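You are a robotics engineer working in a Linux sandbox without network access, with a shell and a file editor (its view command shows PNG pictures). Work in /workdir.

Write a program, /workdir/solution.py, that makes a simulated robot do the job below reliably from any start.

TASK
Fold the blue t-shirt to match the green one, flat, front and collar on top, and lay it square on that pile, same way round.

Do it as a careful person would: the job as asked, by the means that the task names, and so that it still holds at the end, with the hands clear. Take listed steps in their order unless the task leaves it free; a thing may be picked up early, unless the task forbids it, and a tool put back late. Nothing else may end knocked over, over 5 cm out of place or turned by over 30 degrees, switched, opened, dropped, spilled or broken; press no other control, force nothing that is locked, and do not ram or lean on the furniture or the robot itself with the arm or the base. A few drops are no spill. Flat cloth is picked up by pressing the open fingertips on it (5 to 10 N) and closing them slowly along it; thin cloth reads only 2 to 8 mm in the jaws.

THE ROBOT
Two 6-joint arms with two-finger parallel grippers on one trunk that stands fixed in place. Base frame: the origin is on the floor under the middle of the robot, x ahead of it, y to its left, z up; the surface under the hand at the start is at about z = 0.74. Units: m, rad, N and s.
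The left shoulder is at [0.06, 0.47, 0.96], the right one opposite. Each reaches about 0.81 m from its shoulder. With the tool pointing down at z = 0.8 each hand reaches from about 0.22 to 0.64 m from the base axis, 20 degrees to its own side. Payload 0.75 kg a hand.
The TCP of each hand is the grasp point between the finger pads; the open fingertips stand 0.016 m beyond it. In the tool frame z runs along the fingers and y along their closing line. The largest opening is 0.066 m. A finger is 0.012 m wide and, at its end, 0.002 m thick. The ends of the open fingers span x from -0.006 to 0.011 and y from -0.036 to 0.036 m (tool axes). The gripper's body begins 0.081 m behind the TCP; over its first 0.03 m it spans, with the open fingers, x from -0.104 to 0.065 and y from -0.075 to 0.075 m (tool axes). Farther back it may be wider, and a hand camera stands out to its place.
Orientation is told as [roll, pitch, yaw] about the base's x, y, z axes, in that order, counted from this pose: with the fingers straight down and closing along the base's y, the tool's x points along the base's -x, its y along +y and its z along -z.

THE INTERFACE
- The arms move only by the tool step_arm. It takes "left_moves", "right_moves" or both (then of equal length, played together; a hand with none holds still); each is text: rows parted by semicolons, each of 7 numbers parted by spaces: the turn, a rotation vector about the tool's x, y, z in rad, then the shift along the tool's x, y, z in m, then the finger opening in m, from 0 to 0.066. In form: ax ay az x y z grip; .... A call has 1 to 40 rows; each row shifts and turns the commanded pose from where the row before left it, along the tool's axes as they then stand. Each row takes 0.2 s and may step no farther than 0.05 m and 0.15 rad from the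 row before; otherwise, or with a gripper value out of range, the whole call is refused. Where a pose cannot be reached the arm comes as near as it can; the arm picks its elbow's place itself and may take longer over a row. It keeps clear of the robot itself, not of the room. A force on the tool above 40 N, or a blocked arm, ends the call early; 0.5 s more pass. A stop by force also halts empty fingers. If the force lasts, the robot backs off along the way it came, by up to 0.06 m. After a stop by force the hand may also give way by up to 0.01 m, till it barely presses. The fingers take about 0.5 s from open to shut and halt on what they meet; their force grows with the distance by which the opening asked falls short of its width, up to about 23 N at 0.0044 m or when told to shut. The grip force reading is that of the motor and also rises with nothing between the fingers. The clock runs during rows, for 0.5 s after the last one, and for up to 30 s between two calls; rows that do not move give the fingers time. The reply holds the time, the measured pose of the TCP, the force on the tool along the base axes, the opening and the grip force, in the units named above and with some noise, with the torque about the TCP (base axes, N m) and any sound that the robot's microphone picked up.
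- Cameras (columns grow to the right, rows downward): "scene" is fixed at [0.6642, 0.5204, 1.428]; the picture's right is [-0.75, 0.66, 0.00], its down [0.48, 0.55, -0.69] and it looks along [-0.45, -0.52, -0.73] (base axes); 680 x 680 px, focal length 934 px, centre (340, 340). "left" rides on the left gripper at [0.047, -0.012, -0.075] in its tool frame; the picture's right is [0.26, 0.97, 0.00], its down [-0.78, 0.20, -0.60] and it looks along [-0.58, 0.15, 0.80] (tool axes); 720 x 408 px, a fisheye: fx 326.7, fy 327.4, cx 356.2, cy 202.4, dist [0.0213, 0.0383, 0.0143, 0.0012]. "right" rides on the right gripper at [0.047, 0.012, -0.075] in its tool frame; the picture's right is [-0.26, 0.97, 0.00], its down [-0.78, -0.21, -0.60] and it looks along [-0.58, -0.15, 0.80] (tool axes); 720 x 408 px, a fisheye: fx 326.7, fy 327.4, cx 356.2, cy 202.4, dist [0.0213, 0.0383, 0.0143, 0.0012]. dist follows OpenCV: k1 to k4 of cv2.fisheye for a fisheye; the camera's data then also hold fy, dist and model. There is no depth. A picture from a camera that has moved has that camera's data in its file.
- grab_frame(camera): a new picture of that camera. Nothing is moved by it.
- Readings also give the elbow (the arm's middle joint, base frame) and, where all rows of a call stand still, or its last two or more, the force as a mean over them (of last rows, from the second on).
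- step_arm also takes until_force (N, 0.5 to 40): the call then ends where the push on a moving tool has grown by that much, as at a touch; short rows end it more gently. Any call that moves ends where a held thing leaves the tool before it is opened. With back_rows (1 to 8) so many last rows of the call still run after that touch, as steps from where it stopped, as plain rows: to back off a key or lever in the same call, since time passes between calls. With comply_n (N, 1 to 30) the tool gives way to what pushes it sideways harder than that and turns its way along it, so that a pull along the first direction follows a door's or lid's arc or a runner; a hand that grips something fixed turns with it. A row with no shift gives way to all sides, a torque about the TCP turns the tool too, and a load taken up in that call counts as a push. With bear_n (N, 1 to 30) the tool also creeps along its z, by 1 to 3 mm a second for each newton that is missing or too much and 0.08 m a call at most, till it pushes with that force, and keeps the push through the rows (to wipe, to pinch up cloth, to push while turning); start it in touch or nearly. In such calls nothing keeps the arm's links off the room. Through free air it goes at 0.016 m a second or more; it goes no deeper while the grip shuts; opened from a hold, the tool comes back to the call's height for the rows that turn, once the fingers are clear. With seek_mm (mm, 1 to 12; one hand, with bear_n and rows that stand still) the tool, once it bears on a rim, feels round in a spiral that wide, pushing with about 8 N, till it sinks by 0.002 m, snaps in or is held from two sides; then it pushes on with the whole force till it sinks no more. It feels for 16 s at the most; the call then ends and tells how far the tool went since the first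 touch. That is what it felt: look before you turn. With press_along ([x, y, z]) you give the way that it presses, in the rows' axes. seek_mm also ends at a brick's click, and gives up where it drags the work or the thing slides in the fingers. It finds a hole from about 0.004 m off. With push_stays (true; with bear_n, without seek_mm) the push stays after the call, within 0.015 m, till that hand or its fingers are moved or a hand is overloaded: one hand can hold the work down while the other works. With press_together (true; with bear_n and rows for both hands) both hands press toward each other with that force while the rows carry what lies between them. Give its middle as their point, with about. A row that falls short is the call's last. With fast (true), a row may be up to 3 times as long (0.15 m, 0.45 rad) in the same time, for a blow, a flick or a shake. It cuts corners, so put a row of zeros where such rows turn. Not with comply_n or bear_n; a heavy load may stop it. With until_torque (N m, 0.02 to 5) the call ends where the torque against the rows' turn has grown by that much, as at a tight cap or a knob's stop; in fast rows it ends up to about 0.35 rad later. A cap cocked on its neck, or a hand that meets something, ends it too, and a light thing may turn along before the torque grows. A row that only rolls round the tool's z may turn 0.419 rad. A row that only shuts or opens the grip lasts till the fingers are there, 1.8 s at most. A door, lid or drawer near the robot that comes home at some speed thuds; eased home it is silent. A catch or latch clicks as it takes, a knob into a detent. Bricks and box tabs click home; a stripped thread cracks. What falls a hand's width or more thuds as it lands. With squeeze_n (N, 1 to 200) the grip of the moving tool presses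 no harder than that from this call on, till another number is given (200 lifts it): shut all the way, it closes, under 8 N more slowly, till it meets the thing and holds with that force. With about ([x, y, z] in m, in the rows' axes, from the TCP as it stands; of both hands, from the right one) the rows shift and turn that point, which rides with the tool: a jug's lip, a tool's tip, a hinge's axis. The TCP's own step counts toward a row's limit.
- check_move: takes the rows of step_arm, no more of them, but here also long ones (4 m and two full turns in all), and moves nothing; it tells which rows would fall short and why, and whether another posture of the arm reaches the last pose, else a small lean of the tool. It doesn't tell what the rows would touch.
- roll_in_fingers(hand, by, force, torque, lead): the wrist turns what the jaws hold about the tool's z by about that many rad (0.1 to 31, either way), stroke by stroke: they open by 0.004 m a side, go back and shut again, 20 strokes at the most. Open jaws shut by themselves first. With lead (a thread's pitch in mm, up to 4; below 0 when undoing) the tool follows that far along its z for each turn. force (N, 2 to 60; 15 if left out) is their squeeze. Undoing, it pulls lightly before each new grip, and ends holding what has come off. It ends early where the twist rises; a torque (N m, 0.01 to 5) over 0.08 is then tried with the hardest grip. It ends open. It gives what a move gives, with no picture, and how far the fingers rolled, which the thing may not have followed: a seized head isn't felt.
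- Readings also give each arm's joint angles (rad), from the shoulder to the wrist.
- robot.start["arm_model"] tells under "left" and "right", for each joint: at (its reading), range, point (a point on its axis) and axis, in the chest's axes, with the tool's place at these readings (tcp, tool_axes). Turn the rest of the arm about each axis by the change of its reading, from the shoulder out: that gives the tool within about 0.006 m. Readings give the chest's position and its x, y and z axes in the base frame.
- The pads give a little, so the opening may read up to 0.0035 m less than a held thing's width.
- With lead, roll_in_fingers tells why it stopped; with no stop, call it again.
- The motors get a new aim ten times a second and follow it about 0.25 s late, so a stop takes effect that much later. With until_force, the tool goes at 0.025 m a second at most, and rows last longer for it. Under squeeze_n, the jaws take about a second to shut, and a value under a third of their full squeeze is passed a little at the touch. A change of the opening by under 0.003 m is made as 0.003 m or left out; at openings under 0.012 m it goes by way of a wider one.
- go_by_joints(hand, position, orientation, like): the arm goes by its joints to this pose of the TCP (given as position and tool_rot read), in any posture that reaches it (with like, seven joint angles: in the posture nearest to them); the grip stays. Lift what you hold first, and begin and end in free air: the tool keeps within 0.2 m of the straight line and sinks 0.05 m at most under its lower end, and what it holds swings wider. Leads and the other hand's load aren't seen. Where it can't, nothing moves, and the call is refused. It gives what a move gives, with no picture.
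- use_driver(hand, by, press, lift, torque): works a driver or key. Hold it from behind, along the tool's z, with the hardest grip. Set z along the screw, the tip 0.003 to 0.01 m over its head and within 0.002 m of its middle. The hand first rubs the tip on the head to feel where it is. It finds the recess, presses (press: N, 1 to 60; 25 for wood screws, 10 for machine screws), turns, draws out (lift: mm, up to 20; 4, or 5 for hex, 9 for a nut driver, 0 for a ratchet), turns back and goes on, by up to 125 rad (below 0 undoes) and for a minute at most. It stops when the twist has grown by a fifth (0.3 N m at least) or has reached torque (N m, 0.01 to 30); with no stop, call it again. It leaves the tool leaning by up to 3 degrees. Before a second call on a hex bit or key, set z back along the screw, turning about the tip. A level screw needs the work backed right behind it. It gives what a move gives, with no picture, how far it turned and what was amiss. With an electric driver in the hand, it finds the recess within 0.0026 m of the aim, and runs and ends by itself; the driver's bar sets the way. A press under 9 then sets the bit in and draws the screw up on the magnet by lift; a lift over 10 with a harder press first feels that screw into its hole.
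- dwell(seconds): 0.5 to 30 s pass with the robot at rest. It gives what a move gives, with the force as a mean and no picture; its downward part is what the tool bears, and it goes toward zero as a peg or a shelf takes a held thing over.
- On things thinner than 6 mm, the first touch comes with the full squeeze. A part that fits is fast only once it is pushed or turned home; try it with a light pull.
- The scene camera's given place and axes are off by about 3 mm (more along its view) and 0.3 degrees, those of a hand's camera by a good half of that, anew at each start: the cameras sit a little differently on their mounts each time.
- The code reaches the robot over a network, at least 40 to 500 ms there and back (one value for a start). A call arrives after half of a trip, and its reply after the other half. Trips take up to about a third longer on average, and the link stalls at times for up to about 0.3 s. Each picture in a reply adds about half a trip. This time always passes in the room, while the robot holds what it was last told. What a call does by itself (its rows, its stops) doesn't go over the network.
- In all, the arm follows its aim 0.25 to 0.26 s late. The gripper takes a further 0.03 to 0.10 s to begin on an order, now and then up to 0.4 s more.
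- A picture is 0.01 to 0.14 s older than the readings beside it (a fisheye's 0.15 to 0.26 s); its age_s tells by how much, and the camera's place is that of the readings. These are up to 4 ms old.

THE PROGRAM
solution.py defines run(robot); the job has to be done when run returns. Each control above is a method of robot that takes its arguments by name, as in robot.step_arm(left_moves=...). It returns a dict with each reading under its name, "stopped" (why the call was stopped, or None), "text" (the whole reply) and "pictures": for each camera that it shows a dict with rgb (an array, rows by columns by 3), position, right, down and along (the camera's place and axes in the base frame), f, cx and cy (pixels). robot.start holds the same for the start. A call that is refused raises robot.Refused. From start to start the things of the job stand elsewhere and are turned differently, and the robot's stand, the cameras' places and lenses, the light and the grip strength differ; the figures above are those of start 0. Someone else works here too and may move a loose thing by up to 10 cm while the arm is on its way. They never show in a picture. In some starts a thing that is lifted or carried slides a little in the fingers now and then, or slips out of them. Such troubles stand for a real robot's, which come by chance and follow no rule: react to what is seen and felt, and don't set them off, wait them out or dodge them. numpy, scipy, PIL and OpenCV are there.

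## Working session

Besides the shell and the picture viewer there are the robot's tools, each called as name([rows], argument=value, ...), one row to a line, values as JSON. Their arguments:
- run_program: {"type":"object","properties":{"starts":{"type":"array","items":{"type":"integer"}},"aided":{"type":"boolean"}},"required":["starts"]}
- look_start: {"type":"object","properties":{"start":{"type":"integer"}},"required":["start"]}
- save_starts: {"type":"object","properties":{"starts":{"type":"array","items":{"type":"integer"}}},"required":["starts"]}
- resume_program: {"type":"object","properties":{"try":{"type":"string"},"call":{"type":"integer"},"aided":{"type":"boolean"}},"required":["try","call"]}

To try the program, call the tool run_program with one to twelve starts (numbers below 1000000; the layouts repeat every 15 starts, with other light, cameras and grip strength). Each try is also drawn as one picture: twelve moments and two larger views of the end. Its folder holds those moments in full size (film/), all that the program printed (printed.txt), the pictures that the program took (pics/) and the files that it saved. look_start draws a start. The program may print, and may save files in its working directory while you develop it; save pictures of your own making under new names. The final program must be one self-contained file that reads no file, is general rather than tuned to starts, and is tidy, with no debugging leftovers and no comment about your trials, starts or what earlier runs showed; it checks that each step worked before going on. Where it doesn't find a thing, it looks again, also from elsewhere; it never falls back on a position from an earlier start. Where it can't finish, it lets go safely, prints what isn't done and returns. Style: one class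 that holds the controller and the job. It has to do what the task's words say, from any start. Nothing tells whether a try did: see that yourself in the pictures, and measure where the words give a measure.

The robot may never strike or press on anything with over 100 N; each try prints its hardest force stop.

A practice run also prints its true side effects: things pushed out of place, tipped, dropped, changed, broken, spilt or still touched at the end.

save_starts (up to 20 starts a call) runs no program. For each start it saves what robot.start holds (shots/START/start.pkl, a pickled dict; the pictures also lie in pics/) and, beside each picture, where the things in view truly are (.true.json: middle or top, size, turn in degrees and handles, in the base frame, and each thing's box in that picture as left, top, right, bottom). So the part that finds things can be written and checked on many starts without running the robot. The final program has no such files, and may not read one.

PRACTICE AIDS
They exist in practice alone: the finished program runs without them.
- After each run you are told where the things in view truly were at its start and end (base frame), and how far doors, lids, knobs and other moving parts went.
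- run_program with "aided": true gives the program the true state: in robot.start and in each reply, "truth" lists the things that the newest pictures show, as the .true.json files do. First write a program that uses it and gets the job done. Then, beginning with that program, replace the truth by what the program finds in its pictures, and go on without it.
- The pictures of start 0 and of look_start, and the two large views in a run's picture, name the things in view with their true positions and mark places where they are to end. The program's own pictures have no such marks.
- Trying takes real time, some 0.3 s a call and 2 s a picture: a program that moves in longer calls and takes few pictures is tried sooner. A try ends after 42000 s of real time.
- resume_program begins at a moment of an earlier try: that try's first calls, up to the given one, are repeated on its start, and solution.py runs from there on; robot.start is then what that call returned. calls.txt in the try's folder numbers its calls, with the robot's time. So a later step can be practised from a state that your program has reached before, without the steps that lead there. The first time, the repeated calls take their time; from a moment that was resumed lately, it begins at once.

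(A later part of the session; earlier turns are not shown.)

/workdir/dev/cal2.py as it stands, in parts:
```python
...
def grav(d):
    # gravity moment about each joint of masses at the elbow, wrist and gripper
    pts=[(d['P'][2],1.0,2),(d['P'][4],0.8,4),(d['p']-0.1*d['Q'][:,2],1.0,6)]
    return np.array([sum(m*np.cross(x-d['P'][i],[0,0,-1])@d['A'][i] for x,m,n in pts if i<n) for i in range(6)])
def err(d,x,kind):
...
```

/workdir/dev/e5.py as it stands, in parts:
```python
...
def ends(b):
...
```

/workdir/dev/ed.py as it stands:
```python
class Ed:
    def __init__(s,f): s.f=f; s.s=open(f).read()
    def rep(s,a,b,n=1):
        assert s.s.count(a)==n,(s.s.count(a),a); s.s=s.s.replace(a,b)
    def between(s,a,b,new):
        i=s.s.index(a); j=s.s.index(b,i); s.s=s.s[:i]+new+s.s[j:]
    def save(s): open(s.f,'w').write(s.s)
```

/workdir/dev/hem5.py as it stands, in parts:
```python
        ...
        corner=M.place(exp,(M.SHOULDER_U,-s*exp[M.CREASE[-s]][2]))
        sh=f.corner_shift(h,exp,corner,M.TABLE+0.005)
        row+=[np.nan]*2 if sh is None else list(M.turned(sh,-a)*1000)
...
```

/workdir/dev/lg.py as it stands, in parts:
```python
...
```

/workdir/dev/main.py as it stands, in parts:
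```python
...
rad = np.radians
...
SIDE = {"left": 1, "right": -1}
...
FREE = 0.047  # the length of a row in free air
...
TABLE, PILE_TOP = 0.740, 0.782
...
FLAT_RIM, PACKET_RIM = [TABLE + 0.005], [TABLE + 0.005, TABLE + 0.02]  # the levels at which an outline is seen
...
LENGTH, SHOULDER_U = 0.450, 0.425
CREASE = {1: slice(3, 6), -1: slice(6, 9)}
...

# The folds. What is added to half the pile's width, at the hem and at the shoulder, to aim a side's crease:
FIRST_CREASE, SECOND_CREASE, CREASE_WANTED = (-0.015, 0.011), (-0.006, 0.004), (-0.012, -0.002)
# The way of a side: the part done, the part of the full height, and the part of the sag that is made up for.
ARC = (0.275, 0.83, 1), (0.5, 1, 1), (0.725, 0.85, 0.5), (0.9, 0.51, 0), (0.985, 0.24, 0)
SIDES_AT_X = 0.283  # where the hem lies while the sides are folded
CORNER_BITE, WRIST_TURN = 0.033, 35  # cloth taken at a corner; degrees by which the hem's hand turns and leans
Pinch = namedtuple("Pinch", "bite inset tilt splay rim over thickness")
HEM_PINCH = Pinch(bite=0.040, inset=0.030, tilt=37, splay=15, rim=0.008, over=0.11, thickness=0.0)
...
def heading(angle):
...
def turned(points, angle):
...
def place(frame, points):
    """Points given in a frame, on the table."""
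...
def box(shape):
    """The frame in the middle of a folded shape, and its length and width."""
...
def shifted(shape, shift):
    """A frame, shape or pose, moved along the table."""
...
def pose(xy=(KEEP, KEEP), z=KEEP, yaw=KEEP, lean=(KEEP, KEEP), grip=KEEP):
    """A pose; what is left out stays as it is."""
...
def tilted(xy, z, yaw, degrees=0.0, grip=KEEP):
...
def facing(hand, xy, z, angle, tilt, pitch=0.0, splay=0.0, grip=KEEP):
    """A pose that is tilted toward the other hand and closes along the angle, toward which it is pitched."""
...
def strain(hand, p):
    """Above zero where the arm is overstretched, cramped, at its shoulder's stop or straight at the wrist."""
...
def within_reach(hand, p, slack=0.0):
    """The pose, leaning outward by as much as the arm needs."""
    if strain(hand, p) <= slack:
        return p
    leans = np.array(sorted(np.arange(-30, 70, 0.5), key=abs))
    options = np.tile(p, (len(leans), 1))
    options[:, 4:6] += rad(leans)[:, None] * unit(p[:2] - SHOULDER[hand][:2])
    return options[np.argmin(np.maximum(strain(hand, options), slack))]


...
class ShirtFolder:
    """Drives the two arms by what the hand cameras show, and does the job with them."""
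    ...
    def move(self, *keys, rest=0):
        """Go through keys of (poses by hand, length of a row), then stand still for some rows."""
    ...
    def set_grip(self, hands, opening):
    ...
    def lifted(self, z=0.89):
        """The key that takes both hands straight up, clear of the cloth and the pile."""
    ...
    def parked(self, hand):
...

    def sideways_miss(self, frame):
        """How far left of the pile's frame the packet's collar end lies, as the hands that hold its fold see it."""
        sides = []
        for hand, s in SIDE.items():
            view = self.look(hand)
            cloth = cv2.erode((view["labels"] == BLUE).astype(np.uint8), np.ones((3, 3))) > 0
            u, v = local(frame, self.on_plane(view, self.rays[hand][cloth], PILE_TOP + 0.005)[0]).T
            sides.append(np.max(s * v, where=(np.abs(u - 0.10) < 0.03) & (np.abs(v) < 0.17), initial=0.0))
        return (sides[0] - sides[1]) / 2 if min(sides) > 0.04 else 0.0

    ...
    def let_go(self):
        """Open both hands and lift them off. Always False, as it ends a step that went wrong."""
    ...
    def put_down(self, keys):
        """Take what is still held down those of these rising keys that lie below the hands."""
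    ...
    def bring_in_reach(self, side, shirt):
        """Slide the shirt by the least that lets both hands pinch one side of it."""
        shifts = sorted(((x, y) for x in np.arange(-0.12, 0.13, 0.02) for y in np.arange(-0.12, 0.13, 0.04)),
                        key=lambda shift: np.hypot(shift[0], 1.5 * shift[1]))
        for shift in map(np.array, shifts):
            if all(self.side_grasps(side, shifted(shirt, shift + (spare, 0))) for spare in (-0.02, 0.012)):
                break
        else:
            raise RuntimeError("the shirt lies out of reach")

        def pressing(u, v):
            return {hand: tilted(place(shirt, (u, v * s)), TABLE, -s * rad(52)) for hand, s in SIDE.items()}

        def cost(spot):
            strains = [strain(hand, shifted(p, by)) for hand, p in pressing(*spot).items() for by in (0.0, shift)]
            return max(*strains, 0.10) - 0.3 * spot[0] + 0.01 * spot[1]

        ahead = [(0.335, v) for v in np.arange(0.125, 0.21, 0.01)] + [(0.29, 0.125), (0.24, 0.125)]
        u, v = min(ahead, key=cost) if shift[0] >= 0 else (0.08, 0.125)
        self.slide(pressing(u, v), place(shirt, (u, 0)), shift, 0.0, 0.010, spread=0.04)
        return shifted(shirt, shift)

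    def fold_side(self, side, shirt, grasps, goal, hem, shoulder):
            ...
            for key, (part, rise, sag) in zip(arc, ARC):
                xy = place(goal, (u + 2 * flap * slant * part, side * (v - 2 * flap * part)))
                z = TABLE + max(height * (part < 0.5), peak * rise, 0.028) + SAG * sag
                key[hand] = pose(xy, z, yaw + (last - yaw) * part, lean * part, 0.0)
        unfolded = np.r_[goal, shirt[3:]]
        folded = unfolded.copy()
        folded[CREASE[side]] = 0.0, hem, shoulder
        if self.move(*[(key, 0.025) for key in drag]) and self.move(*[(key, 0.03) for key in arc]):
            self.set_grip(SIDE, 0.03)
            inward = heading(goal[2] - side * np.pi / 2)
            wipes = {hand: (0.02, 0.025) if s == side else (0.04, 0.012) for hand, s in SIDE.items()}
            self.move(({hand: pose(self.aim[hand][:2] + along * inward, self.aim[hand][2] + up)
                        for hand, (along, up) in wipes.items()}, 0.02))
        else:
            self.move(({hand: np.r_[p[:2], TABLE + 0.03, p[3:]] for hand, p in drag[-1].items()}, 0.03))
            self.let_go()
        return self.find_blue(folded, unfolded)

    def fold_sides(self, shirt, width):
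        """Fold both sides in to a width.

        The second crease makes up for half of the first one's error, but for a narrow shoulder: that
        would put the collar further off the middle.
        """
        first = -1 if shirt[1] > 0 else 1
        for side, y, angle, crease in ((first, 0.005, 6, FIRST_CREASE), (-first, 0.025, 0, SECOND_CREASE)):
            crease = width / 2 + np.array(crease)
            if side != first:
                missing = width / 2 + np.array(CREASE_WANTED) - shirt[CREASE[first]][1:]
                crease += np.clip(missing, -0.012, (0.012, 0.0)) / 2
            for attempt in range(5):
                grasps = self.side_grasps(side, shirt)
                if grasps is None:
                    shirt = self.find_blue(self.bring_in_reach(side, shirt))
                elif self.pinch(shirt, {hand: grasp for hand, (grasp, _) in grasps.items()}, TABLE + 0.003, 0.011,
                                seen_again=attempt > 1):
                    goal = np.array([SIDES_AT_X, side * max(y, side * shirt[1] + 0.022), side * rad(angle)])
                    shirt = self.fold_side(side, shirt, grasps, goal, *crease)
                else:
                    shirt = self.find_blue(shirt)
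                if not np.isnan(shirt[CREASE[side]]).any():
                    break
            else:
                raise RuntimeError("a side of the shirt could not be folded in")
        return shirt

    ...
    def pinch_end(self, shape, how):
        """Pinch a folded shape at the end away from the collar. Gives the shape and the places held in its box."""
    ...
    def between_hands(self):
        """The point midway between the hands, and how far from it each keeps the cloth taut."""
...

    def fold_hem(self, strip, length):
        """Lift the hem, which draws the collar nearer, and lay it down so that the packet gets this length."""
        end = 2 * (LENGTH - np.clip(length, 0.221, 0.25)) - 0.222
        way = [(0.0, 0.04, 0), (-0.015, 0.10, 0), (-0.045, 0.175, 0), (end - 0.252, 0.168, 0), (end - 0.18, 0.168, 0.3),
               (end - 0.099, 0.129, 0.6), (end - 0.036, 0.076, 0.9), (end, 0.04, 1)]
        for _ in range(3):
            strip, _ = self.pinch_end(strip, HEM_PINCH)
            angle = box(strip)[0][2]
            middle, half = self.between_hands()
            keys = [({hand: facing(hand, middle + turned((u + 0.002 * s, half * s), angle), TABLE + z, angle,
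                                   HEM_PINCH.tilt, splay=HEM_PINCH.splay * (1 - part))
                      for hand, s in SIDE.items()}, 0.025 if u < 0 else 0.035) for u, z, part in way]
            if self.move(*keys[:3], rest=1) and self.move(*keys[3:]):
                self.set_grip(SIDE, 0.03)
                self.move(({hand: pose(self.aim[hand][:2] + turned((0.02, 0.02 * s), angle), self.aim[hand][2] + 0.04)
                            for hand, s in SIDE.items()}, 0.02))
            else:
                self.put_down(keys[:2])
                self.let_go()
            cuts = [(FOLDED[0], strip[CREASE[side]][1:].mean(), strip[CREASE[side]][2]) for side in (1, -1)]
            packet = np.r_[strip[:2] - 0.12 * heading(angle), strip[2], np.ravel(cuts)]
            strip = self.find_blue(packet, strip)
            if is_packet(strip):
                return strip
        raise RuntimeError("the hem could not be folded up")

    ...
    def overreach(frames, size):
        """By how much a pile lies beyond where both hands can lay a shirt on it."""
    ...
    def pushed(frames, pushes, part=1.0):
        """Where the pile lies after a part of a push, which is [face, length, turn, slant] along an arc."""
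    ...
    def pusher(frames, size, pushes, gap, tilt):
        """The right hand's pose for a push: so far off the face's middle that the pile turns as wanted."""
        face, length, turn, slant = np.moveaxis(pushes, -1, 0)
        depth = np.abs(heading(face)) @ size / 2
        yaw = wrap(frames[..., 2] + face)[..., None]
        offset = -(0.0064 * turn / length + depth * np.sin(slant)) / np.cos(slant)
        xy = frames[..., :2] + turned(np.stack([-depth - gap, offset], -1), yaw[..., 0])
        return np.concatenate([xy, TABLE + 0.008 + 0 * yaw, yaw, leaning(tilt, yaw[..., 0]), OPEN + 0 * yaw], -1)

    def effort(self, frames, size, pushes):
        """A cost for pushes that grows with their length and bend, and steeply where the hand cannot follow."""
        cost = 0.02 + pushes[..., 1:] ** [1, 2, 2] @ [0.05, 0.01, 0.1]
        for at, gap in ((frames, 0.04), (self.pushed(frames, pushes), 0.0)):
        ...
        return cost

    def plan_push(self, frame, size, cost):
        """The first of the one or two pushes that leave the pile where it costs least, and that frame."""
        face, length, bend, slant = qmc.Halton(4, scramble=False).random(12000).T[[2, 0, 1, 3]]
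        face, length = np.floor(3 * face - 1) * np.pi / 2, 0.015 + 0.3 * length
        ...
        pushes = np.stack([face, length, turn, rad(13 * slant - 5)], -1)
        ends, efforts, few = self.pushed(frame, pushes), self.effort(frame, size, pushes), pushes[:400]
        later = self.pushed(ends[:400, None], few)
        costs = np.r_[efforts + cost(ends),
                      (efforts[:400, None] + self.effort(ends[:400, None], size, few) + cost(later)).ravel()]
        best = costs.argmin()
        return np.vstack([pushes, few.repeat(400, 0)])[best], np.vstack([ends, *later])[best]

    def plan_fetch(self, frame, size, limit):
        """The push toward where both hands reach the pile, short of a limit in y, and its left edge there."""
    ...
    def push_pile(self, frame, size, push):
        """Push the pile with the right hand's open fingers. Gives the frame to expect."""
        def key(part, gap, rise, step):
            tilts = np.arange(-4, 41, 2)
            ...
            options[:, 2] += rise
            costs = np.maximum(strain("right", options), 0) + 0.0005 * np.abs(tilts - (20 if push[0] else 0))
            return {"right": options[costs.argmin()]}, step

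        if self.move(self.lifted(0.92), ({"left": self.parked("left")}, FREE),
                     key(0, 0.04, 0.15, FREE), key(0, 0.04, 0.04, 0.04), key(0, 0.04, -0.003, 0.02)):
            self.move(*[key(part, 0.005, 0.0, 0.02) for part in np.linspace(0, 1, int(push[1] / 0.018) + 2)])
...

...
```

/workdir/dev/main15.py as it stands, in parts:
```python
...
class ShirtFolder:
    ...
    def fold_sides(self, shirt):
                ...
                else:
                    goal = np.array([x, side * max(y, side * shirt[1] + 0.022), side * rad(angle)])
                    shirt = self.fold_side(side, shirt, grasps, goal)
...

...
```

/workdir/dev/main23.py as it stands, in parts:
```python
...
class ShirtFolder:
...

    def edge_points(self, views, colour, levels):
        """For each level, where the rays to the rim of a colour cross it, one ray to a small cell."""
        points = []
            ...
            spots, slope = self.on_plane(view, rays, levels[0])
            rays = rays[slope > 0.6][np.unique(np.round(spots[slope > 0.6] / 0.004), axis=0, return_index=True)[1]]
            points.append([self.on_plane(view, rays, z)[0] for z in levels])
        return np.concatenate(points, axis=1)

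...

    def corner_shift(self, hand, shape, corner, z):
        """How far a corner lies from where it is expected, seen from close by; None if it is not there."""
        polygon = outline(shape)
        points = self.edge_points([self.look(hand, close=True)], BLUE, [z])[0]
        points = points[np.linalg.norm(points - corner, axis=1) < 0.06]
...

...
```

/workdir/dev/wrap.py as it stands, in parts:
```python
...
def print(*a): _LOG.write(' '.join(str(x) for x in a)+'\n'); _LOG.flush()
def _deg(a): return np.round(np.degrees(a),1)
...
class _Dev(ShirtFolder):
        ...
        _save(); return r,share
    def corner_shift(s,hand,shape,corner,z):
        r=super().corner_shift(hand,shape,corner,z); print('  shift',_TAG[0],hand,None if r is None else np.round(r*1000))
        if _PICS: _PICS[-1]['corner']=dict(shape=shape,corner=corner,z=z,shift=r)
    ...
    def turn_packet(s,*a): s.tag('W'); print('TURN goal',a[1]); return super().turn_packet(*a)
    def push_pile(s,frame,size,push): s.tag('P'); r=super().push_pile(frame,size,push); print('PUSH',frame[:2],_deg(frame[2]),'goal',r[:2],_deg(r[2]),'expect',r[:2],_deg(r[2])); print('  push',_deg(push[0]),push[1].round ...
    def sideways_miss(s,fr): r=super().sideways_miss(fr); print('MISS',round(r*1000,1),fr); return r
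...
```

View /tmp/a.png

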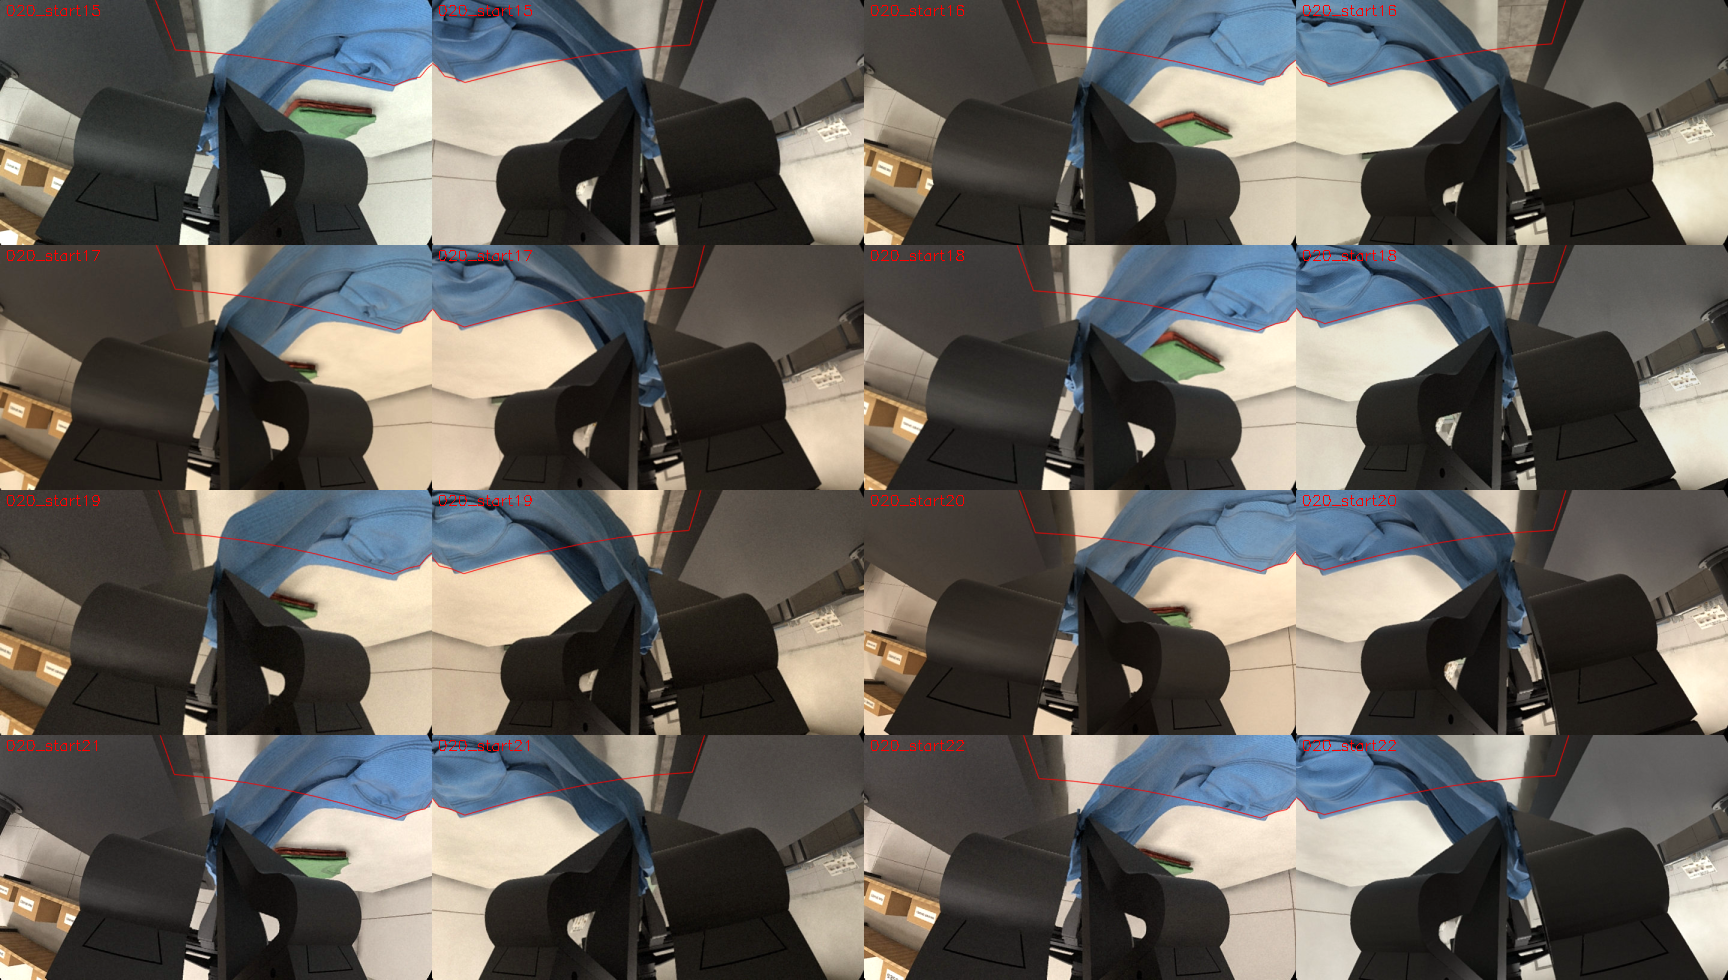

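```bash
cd /workdir/dev; export PYTHONPATH=.:$PYTHONPATH; cp main.py main23.py; python3 - <<'E'
from ed import Ed
e=Ed('main.py')
e.rep('''    def edge_points(self, views, colour, levels):
        """For each level, where the rays to the rim of a colour cross it, one ray to a small cell."""''','''    def edge_points(self, views, colour, levels, steep=0.6):
        """For each level, where the steep rays to the rim of a colour cross it, one ray to a small cell."""''')
e.rep('''            rays = rays[slope > 0.6][np.unique(np.round(spots[slope > 0.6] / 0.004), axis=0, return_index=True)[1]]
''','''            rays, spots = rays[slope > steep], spots[slope > steep]
            rays = rays[np.unique(np.round(spots / 0.004), axis=0, return_index=True)[1]]
''')
e.rep('''    def corner_shift(self, hand, shape, corner, z):''','''    def corner_shift(self, hand, shape, corner, z, steep=0.6):''')
e.rep('''BLUE, [z])[0]''','''BLUE, [z], steep)[0]''')
e.save()
E
sed -i 's/M.TABLE+0.005)/M.TABLE+0.005,0.35)/' hem5.py; python3 hem5.py 020 018
```

```text
020_start15 [ -4.1 -12.5  -1.  -21.8  -5.   -9.8]
020_start16 [-2.9  5.   2.6 -6.2 -6.8  4.9]
020_start17 [-1.9  5.5 -0.1 -9.  -1.2  3.4]
020_start18 [-0.5 -4.1 -2.4 -8.3  2.7  7.9]
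020_start19 [ -0.3  -9.    7.5 -20.3  -2.5  -6.7]
020_start20 [-2.   4.8 -2.4 -6.7  3.6 11.8]
020_start21 [-0.1  3.9 -0.3 -6.2 -0.7  4.1]
020_start22 [-1.1  1.1 -0.1 -6.6  2.8  8. ]
020_start23 [ 1.  -3.3  1.9 -9.2  2.6  8.4]
020_start26 [ -7.4 -10.1  -5.7 -21.7  -4.8  -0.4]
020_start27 [ -4.   -2.    3.6 -16.  -13.    2.8]
020_start29 [ -3.1  -2.7  -5.4 -11.2   0.1   2.3]
018_start0 [ 10.8   0.6  16.  -18.6  11.9   4.5]
018_start1 [  0.2  -6.    1.9 -28.4  -0.5  -9.3]
018_start2 [  2.6  -6.4   2.5 -14.3  14.3   1. ]
018_start3 [  1.3  -5.7  -5.  -27.8   2.8   3. ]
018_start5 [ 3.5  3.7 -1.7  7.5 14.4 14.6]
018_start6 [  5.3 -15.2   9.5 -32.    3.5 -12. ]
018_start7 [ 6.1  7.5 15.4 -8.2  3.8 10.1]
018_start9 [  2.    2.1  13.6 -12.3  -4.2   7.9]
018_start10 [ -9.1  -6.3 -12.3 -31.2  -8.8  -9.2]
018_start11 [  1.1  -6.9   1.9 -29.    7.9  -4.2]
018_start13 [ -0.5 -10.8  -0.7 -21.    3.1  -6.2]
018_start14 [ -1.1  -5.6   4.5 -15.3  -0.6  -7.4]
[  2.  -12.6   1.2   4.2] [4.4 6.4 4.6 4.4]
[ 1.611 -4.159] [1.781 4.818]
```

View /tmp/a.png

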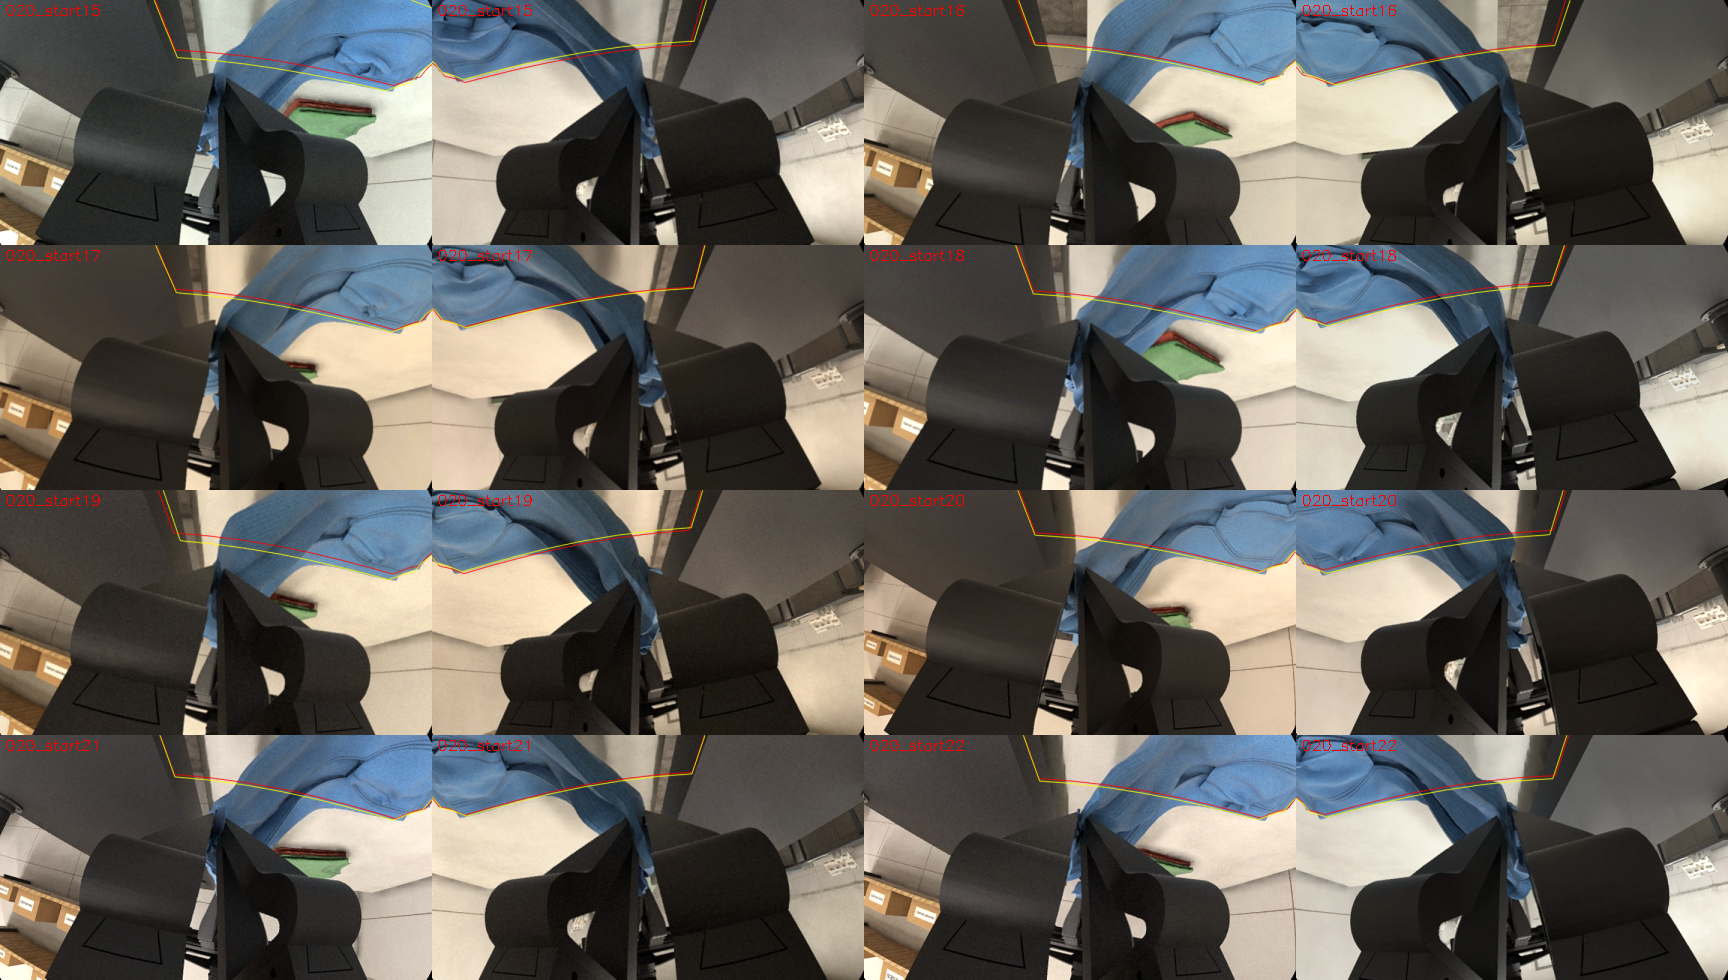

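```bash
cd /workdir/dev; export PYTHONPATH=.:$PYTHONPATH; python3 - <<'E'
from ed import Ed
e=Ed('main.py')
# fix 1
e.rep('''        def pressing(u, v):
            return {hand: tilted(place(shirt, (u, v * s)), TABLE, -s * rad(52)) for hand, s in SIDE.items()}
''','''        def pressing(u, v):
            spots = {s: (v, 0) if np.isnan(shirt[CREASE[s]][0]) else (0.045, 30) for s in CREASE}
            return {hand: tilted(place(shirt, (u, s * spots[s][0])), TABLE, -s * rad(52), spots[s][1])
                    for hand, s in SIDE.items()}
''')
e.rep('''"""Slide the shirt by the least that lets both hands pinch one side of it."""''','''"""Slide the shirt by the least that lets both hands pinch one side of it, pressing within any crease."""''')
e.rep('''        for side, y, angle, crease in ((first, 0.005, 6, FIRST_CREASE), (-first, 0.025, 0, SECOND_CREASE)):
            crease = width / 2 + np.array(crease)
''','''        for side, (x, y, angle), crease in zip((first, -first), SIDE_PLACES, width / 2 + np.array(CREASE_AIMS)):
''')
e.rep('''goal = np.array([SIDES_AT_X, side''','''goal = np.array([x, side''')
e.rep('''# The folds. What is added to half the pile's width, at the hem and at the shoulder, to aim a side's crease:
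FIRST_CREASE, SECOND_CREASE, CREASE_WANTED = (-0.015, 0.011), (-0.006, 0.004), (-0.012, -0.002)
''','''# The folds. What is added to half the pile's width, at the hem and at the shoulder, for the two sides' creases:
CREASE_AIMS, CREASE_WANTED = ((-0.015, 0.011), (-0.006, 0.004)), (-0.012, -0.002)
SIDE_PLACES = (0.290, 0.005, 6), (0.283, 0.025, 0)  # the shirt's x, and its y and degrees toward the side in hand
''')
e.rep('''SIDES_AT_X = 0.283  # where the hem lies while the sides are folded
''','')
# fix 3
e.rep('''    def sideways_miss(self, frame):''','''    def collar_shift(self, strip):
        """How far a strip's collar end lies from where it is expected. Each hand sees the shoulder across from it."""
        shifts = [self.corner_shift(hand, strip, place(strip, (SHOULDER_U, -s * strip[CREASE[-s]][2])),
                                    FLAT_RIM[0], 0.35) for hand, s in SIDE.items()]
        return np.zeros(2) if any(shift is None for shift in shifts) else np.mean(shifts, 0)

    def sideways_miss(self, frame):''')
a=e.s.index('    def fold_hem(self'); b=e.s.index('                self.set_grip(SIDE, 0.03)\n                self.move(({hand: pose(self.aim[hand][:2] + turned((0.02, 0.02')
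e.s=e.s[:a]+'''    def fold_hem(self, strip, length):
        """Lift the hem, which draws the collar nearer, and lay it down so that the packet gets this length.

        The hands rise as they took hold, which keeps the strip from turning. Coming down,
        they turn square to it and follow where its collar end has gone.
        """
        def key(u, z, part=0.0, shift=0.0):
            across = turned((skew + part * (0.002 - skew), half), angle)
            return {hand: facing(hand, middle + u * heading(angle) + part * shift + s * across, TABLE + z, angle,
                                 HEM_PINCH.tilt, splay=HEM_PINCH.splay * (1 - part))
                    for hand, s in SIDE.items()}, 0.025 if u < 0 else 0.035

        end = 2 * (LENGTH - np.clip(length, 0.221, 0.25)) - 0.222
        for _ in range(3):
            strip, _ = self.pinch_end(strip, HEM_PINCH)
            angle = box(strip)[0][2]
            middle, half = self.between_hands()
            skew = (self.aim["left"][:2] - middle) @ heading(angle)
            rising = [key(u, z) for u, z in HEM_RISE]
            held = self.move(*rising, rest=2)
            if held:
                drift = 0.7 * self.collar_shift(shifted(strip, -HEM_DRAW * heading(angle)))
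                held = self.move(*[key(end - short, z, part, drift) for short, z, part in HEM_ARC])
            if held:
'''+e.s[b:]
e.rep('''self.put_down(keys[:2])
                self.let_go()
            cuts''','''self.put_down(rising[:2])
                self.let_go()
            cuts''')
e.rep('''CORNER_BITE, WRIST_TURN''','''HEM_RISE, HEM_DRAW = ((0.0, 0.04), (-0.015, 0.10), (-0.045, 0.175)), 0.136  # u and height; how far the collar follows
# The way of the hem from there: the distance to go, the height and the part done.
HEM_ARC = (0.252, 0.168, 0), (0.18, 0.168, 0.3), (0.099, 0.129, 0.6), (0.036, 0.076, 0.9), (0.0, 0.04, 1)
CORNER_BITE, WRIST_TURN''')
# fix 2
e.rep('''"""The right hand's pose for a push: so far''','''"""A hand's pose for a push: so far''')
a=e.s.index('    def effort(self'); b=e.s.index('    def plan_push')
e.s=e.s[:a]+'''    def efforts(self, frames, size, pushes):
        """For each hand, a cost for pushes that grows with their length and bend, and steeply out of its reach."""
        cost = 0.02 + pushes[..., 1:] ** [1, 2, 2] @ [0.05, 0.01, 0.1]
        costs = {"left": cost + 0.01, "right": cost}
        for at, gap in ((frames, 0.04), (self.pushed(frames, pushes), 0.0)):
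            poses = [self.pusher(at, size, pushes, gap, tilt) for tilt in (0, 35)]
            cramped = np.maximum(0.275 + 0.06 * np.maximum(np.cos(poses[0][..., 3]), 0) - poses[0][..., 0], 0)
            for hand in SIDE:
                costs[hand] = costs[hand] + 3 * np.maximum(np.minimum(*(strain(hand, p) for p in poses)), cramped)
        return costs

'''+e.s[b:]
e.rep('''        face, length, bend, slant = qmc''','''        def effort(frames, tried):
            return np.minimum(*self.efforts(frames, size, tried).values())

        face, length, bend, slant = qmc''')
e.rep('''        ends, efforts, few = self.pushed(frame, pushes), self.effort(frame, size, pushes), pushes[:400]
        later = self.pushed(ends[:400, None], few)
        costs = np.r_[efforts + cost(ends),
                      (efforts[:400, None] + self.effort(ends[:400, None], size, few) + cost(later)).ravel()]
        best = costs.argmin()
''','''        ends, first, few = self.pushed(frame, pushes), effort(frame, pushes), pushes[:400]
        later = self.pushed(ends[:400, None], few)
        in_two = first[:400, None] + effort(ends[:400, None], few) + cost(later)
        best = np.r_[first + cost(ends), in_two.ravel()].argmin()
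''')
e.rep('''"""Push the pile with the right hand's open fingers. Gives the frame to expect."""''','''"""Push the pile with the open fingers of the hand that has it easier. Gives the frame to expect."""''')
e.rep('''strain("right", options)''','''strain(hand, options)''')
e.rep('''            return {"right": options[costs.argmin()]}, step

        if self.move(self.lifted(0.92), ({"left": self.parked("left")}, FREE),
''','''            return {hand: options[costs.argmin()]}, step

        hand, idle = sorted(SIDE, key=self.efforts(frame, size, push).get)
        if self.move(self.lifted(0.92), ({idle: self.parked(idle)}, FREE),
''')
e.save()
e=Ed('wrap.py')
e.rep('''    def corner_shift(s,hand,shape,corner,z):
        r=super().corner_shift(hand,shape,corner,z);''','''    def collar_shift(s,strip): r=super().collar_shift(strip); print('DRIFT',np.round(turned(r,-strip[2])*1000,1)); return r
    def corner_shift(s,hand,shape,corner,z,*a):
        r=super().corner_shift(hand,shape,corner,z,*a);''')
e.rep('''print('  push',_deg(push[0])''','''print('  push',min(SIDE,key=s.efforts(frame,size,push).get),_deg(push[0])''')
e.save()
E
awk 'length>120{print FILENAME": "FNR}' main.py; cat > ret.py <<'E'
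import numpy as np,time,main as M
P=[(.499,-.256,7),(.572,-.359,-22),(.411,-.404,8),(.457,-.265,-22),(.378,-.325,-9),(.44,-.46,31),(.468,-.355,14),(.467,-.42,-12),(.40,-.335,2),(.441,-.314,3),(.421,-.257,1),(.454,-.301,-19),(.514,-.313,-2),(.394,-.259,6),(.456,-.423,-15)]
f=M.ShirtFolder.__new__(M.ShirtFolder); size=np.array([0.226,0.185]); D=np.degrees
def show(fr,p):
    E=f.efforts(fr,size,p); h=min(E,key=E.get); return f'[{h[0]} face {D(p[0]):.0f} len {p[1]:.2f} turn {D(p[2]):.0f} e={E[h]:.3f}]'
for i,p in enumerate(P):
    home=np.r_[p[:2],np.radians(p[2])]; fr=home; s=f'{i:2d} '; t=time.time()
    beside=max(0.09,f.plan_fetch(fr,size,0.02)[1]+0.14)
    for _ in range(4):
        if f.overreach(fr,size)<0: break
        push=f.plan_fetch(fr,size,beside-0.125)[0]; s+=show(fr,push); fr=f.pushed(fr,push)
    s+=f' -> {fr[:2].round(3)} {D(fr[2]):.0f} | '
    if i==3: fr=np.array([0.474,-0.112,np.radians(20)])
    dist=lambda e:np.linalg.norm((e-home)*[1,1,0.07],axis=-1)
    for _ in range(4):
        if dist(fr)<0.028: break
        push=f.plan_push(fr,size,dist)[0]; s+=show(fr,push); fr=f.pushed(fr,push)
    print(s,f'left {dist(fr)*1000:.0f}',round(time.time()-t,1))
E
python3 ret.py; grep -E "PUSH|push|pile" ../runs/023_start63/log.txt | cut -c1-200
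```

```text
 0 [r face 90 len 0.14 turn 7 e=0.029] -> [ 0.455 -0.12 ] 14 | [r face -90 len 0.04 turn 6 e=0.022][r face -90 len 0.11 turn -12 e=0.026] left 3 1.8
 1 [r face -90 len 0.12 turn 41 e=0.032][r face 90 len 0.31 turn 12 e=0.037] -> [ 0.428 -0.201] 30 | [r face -90 len 0.29 turn -15 e=0.036][r face 90 len 0.09 turn -34 e=0.028] left 5 2.3
 2 [r face 90 len 0.27 turn -4 e=0.034] -> [ 0.398 -0.131] 4 | [r face -90 len 0.28 turn 4 e=0.034] left 4 1.4
 3 [r face 90 len 0.12 turn 42 e=0.033] -> [ 0.446 -0.149] 20 | [l face -90 len 0.06 turn -4 e=0.033][r face -90 len 0.09 turn -10 e=0.026][r face 90 len 0.02 turn -6 e=0.021][r face -90 len 0.02 turn -0 e=0.021] left 63 2.8
 4 [r face 90 len 0.18 turn 15 e=0.030] -> [ 0.397 -0.148] 6 | [r face -90 len 0.18 turn -15 e=0.030] left 2 1.4
 5 [r face 90 len 0.17 turn -39 e=0.034][r face 90 len 0.12 turn 21 e=0.028] -> [ 0.4  -0.17] 13 | [r face -90 len 0.30 turn 3 e=0.035] left 22 1.8
 6 [r face 90 len 0.18 turn 7 e=0.029] -> [ 0.407 -0.19 ] 21 | [r face -90 len 0.18 turn -7 e=0.029] left 1 1.4
 7 [r face 90 len 0.25 turn 33 e=0.037] -> [ 0.418 -0.182] 21 | [r face -90 len 0.25 turn -32 e=0.037] left 4 1.4
 8 [r face 90 len 0.18 turn 6 e=0.029] -> [ 0.396 -0.158] 8 | [r face -90 len 0.18 turn -8 e=0.029] left 6 1.4
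 9 [r face 90 len 0.14 turn 14 e=0.029] -> [ 0.4   -0.182] 17 | [r face -90 len 0.14 turn -9 e=0.028] left 5 1.4
10 [r face 90 len 0.08 turn 14 e=0.025] -> [ 0.403 -0.175] 15 | [r face -90 len 0.08 turn -14 e=0.025] left 1 1.4
11 [r face 90 len 0.15 turn 37 e=0.033] -> [ 0.435 -0.157] 18 | [r face -90 len 0.15 turn -35 e=0.032] left 6 1.4
12 [r face 90 len 0.16 turn 29 e=0.032] -> [ 0.46  -0.165] 27 | [r face -90 len 0.16 turn -25 e=0.031] left 4 1.4
13 [r face 90 len 0.10 turn 0 e=0.026] -> [ 0.391 -0.157] 6 | [r face -90 len 0.10 turn -0 e=0.025] left 6 1.4
14 [r face 90 len 0.23 turn 39 e=0.038] -> [ 0.411 -0.197] 24 | [r face -90 len 0.23 turn -39 e=0.038] left 0 1.3
  pile {'green': ([0.457, -0.265], -22.0), 'red': ([0.451, -0.268], -25.0)}
  pile {'green': ([0.457, -0.265], -22.0), 'red': ([0.451, -0.268], -25.0)}
PUSH [ 0.466 -0.271] -22.0 goal [ 0.455 -0.127] 15.5 expect [ 0.455 -0.127] 15.5
  push 90.0 0.148 [37.5  7.7]
  pile {'green': ([0.462, -0.107], 19.0), 'red': ([0.464, -0.111], 17.0)}
  pile {'green': ([0.462, -0.107], 19.0), 'red': ([0.464, -0.111], 17.0)}
PUSH [ 0.474 -0.112] 19.6 goal [ 0.485 -0.14 ] 26.9 expect [ 0.485 -0.14 ] 26.9
  push -90.0 0.03 [ 7.3 -2. ]
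  pile {'green': ([0.469, -0.13], 26.0), 'red': ([0.47, -0.135], 23.0)}
PUSH [ 0.48  -0.135] 26.8 goal [ 0.53  -0.266] -0.1 expect [ 0.53  -0.266] -0.1
  push -90.0 0.141 [-26.9   7.7]
  pile {'green': ([0.512, -0.258], -3.0), 'red': ([0.512, -0.256], -3.0)}
PUSH [ 0.521 -0.265] -2.2 goal [ 0.52  -0.281] -4.1 expect [ 0.52  -0.281] -4.1
  push -90.0 0.016 [-1.9 -0. ]
  pile {'green': ([0.511, -0.271], -7.0), 'red': ([0.51, -0.272], -7.0)}
PUSH [ 0.519 -0.278] -6.0 goal [ 0.52  -0.262] -10.0 expect [ 0.52  -0.262] -10.0
  push 90.0 0.016 [-4.   5.4]
  pile {'green': ([0.512, -0.255], -8.0), 'red': ([0.511, -0.261], -8.0)}
Not done: put the pile back (the pile is not back in its place).
```

```bash
cd /workdir/dev; export PYTHONPATH=.:$PYTHONPATH; cat > ret2.py <<'E'
import numpy as np,time,sys,main as M
from main import *
P=[(.499,-.256,7),(.572,-.359,-22),(.411,-.404,8),(.457,-.265,-22),(.378,-.325,-9),(.44,-.46,31),(.468,-.355,14),(.467,-.42,-12),(.40,-.335,2),(.441,-.314,3),(.421,-.257,1),(.454,-.301,-19),(.514,-.313,-2),(.394,-.259,6),(.456,-.423,-15)]
class F(M.ShirtFolder):
    def __init__(s): pass
class G(F):
    def efforts(self, frames, size, pushes):
        cost = 0.02 + pushes[..., 1:] ** [1, 2, 2] @ [0.05, 0.01, 0.1]
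        costs = {"left": cost + 0.01, "right": cost}
        for at, gap in ((frames, 0.04), (self.pushed(frames, pushes), 0.0)):
            poses = [self.pusher(at, size, pushes, 0.0, tilt) for tilt in (-4, 35)]
            yaw=poses[0][...,3]
            cramped = np.maximum(0.275 + (0.06+gap) * np.maximum(np.cos(yaw), 0) - poses[0][..., 0], 0)
            for hand in SIDE:
                costs[hand] = costs[hand] + 3 * np.maximum(np.minimum(*(strain(hand, p) for p in poses)), cramped)
        return costs
f={'F':F,'G':G}[sys.argv[1]](); size=np.array([0.226,0.185]); D=np.degrees; rng=np.random.default_rng(0)
def do(fr,p): return f.pushed(fr,p)+rng.normal(size=3)*[0.003+0.05*p[1],0.003+0.05*p[1],np.radians(1+15*p[1])]
def st(fr,p):
    E=f.efforts(fr,size,p); h=min(E,key=E.get)
    return h[0],max(min(strain(h,f.pusher(f.pushed(fr,p,k),size,p,0.0,t)) for t in range(-4,41,2)) for k in(0,.5,1))
for i in map(int,sys.argv[2:]):
  res=[]
  for k in range(12):
    p=P[i]; home=np.r_[p[:2],np.radians(p[2])]+rng.normal(size=3)*[.007,.007,.02]; fr=home
    beside=max(0.09,f.plan_fetch(fr,size,0.02)[1]+0.14); n=0; S=[-1]; H=''
    for _ in range(4):
        if f.overreach(fr,size)<0: break
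        push=f.plan_fetch(fr,size,beside-0.125)[0]; fr=do(fr,push); n+=1
    if i==3 and k<4: fr=np.array([0.474,-0.112,np.radians(20)])+[0.005*k,0,0]
    dist=lambda e:np.linalg.norm((e-home)*[1,1,0.07],axis=-1)
    for _ in range(5):
        if dist(fr)<0.028: break
        push=f.plan_push(fr,size,dist)[0]; h,q=st(fr,push); H+=h; S.append(q); fr=do(fr,push)
    res.append(f'{n}{H}:{dist(fr)*1000:.0f}'+(f'!{max(S)*1000:.0f}' if max(S)>0.001 else ''))
  print(i,' '.join(res),flush=True)
E
(python3 ret2.py F 3 0 1 11 12 7 14 > /tmp/F.txt & python3 ret2.py G 3 0 1 11 12 7 14 > /tmp/G.txt; wait); cat /tmp/F.txt; echo; cat /tmp/G.txt
```

```text
3 1lrrr:20 1lrrr:14 1rlr:27 1rlr:9 1r:17 1lr:11 1r:11 1r:19 1r:16 1r:15 1r:23 1rr:25
0 1r:6 1r:19 1r:21 2lr:4 2rr:5 1r:15 1r:5 1rr:26 1rr:18 1lr:14 1rr:8 4r:11
1 2rr:22 2rrrrr:26 3rrrr:10 3rrr:16 2rr:16 3rrr:24 4rrr:13 2rr:13 2rr:11 3rrrr:25 2rr:24 2rr:3
11 1lr:13 1r:15 2r:9 1r:6 1r:11 1r:9 1r:20 1r:15 1rr:14 1r:5 2r:19 1r:26
12 1rr:8 1rr:14 1r:27 1rr:16 1r:16 2rr:17 1r:6 1r:12 1rr:11 2r:13 1r:14 1r:18
7 1r:21 1rr:10 2r:21 1r:14 1r:16 1r:21 1r:12 1r:18 1r:20 1r:14 1r:17 1rr:25
14 1r:14 2r:21 1r:20 1r:23 1r:8 1rrrr:26 1rr:20 1rr:7 1r:23 2r:20 1r:19 2r:15

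3 1rrrrr:46 1rrrrr:42!2 1rrrrr:73 1rrr:28 1r:17 1r:13 1r:19 1r:16 1r:12 1r:23 1r:23 2r:8
0 1r:19 1r:15 2r:8 1r:20 2r:21 1rr:4 2r:18 1r:21 1r:19 1r:14 1r:14 2r:18
1 3rrr:15 2rr:23 2rrr:6 2rr:18 3rr:15 2rr:8 2rrrr:27 2rr:14 2rr:21 2rr:13 2rr:14 3rrrr:20
11 1r:9 1r:25 1r:9 1rr:8 1r:15 2r:10 1r:9 2r:12 1r:9 1r:20 1r:15 1rr:14
12 2rr:25 1rr:17 1r:25 1rr:6 1r:13 1r:21 2r:12 1r:8 1r:13 1r:14 1rr:4 1r:27
7 1r:24 2rr:24 1r:23 1r:21 1rr:10 2r:21 1r:14 1r:16 1r:21 1r:12 1r:18 1r:20
14 1r:14 1r:18 1r:26 1r:6 1r:20 1r:24 1r:25 1r:15 2r:23 2r:28 1rr:20 1rr:7
```

```bash
cd /workdir/dev; export PYTHONPATH=.:$PYTHONPATH; python3 - <<'E'
s=open('ret2.py').read()
s=s.replace("f={'F':F,'G':G}","""class H(F):
    def efforts(self, frames, size, pushes):
        cost = 0.02 + pushes[..., 1:] ** [1, 2, 2] @ [0.05, 0.01, 0.1]
        costs = {"left": cost + 0.01, "right": cost}
        for at, gap in ((frames, 0.02), (self.pushed(frames, pushes), 0.0)):
            poses = [self.pusher(at, size, pushes, gap, tilt) for tilt in (0, 35)]
            cramped = np.maximum(0.275 + (0.06+gap) * np.maximum(np.cos(poses[0][..., 3]), 0) - poses[0][..., 0], 0)
            for hand in SIDE:
                x=np.maximum(np.minimum(*(strain(hand, p) for p in poses)), cramped)
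                costs[hand] = costs[hand] + 3*x+100*x*x
        return costs
f={'F':F,'G':G,'H':H}""")
s=s.replace("f.plan_push(fr,size,dist)","f.plan_push(fr,size,lambda e:2*dist(e))").replace("if i==3 and k<4: fr=np.array([0.474,-0.112,np.radians(20)])+[0.005*k,0,0]","if i==3 and k<8: fr=np.array([0.474,-0.112,np.radians(20)])+[0.003*k,0,0]").replace('range(5)','range(6)')
open('ret3.py','w').write(s)
E
(python3 ret3.py F 3 3 0 1 11 12 7 14 > /tmp/F.txt & python3 ret3.py H 3 3 0 1 11 12 7 14 > /tmp/G.txt; wait); cat /tmp/F.txt; echo; cat /tmp/G.txt
```

```text
3 1r:21!25 1rlr:22 1rlr:9 1r:16!29 1rlrr:3 1rlr:14 1rllr:7 1rlrr:4 1r:6 1r:13 1r:9 1r:5
3 1rlr:7 1lrrr:15 2rlr:14 1rlr:6 2r:15!28 2rlr:18 1rlr:18!4 1rlrr:12!23 1r:10 1r:15 1rr:2 1r:8
0 1rr:12 1r:14 1r:10 1lr:22 1r:8 1lr:11 1r:7 2lr:17 2r:18 1rr:19 1lr:11 1lr:4
1 2rr:6 3rrr:2 2rrr:8 4rrr:8 2rr:6 3rrr:18 2rr:13 2rr:12 2rr:12 2rrr:13 2rr:17 2rr:9
11 1r:10 1r:6 1r:6 1r:12 1r:8 1r:25 1r:16 1r:9 2r:19 1r:28 1r:9 1r:23
12 1r:25 2rr:22 1r:12 1r:9 1r:12 1r:20 1r:13 1r:20 1rr:7 1rr:17 1r:6 1r:15
7 1r:21 1r:26 1r:12 1r:17 3r:27 1rr:18 1r:28 1rrrr:12 1r:22 1r:26 1r:12 1r:10
14 1r:15 1r:17 1rr:10 1r:22 1r:26 1rrr:17 1rr:11 1r:14 1r:20 1r:21 1r:18 1r:10

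3 1lrrr:11 1lrrr:13 1rlrr:15 2rlr:12 1lrrrr:20 2rlr:21 1rlr:6 1rlr:11 2r:8 1r:22 1rrr:9 1r:8
3 2lrrrr:17 1rlrrrr:20 2rlrr:10 1lrrrrr:14 2lrrr:19 1rlr:11 1rlr:4 1rlr:12 1r:24 1lr:7 1rr:13 1r:16
0 1r:10 1r:28 1r:17 1r:18 1r:17 1rr:11 1rr:10 2r:6 1r:14 1r:7 1r:7 1r:17
1 2rr:23 2rrr:16 2rrr:12 2rr:9 2rr:20 2rr:12 2rr:12 2rrrr:11 2rrr:26 2rrr:15 2rrr:8 2rrrr:3
11 1r:12 1r:25 1r:23 2r:19 1r:22 1r:4 1r:12 1r:10 1r:13 1r:10 1r:11 1r:15
12 1r:11 1r:13 1r:13 1rr:16 1r:9 1r:18 1r:7 2rr:17 1r:17 1r:17 1r:15 2r:11
7 1rrr:18 1r:28 1rrrr:12 1r:22 1r:26 1r:12 1r:10 1r:15 1r:16 1r:27 1r:18 2rr:11
14 1rr:8 1rr:11 1r:14 1r:20 1r:21 1r:18 1r:10 1r:27 1r:11 1r:19 1r:18 2r:16
```

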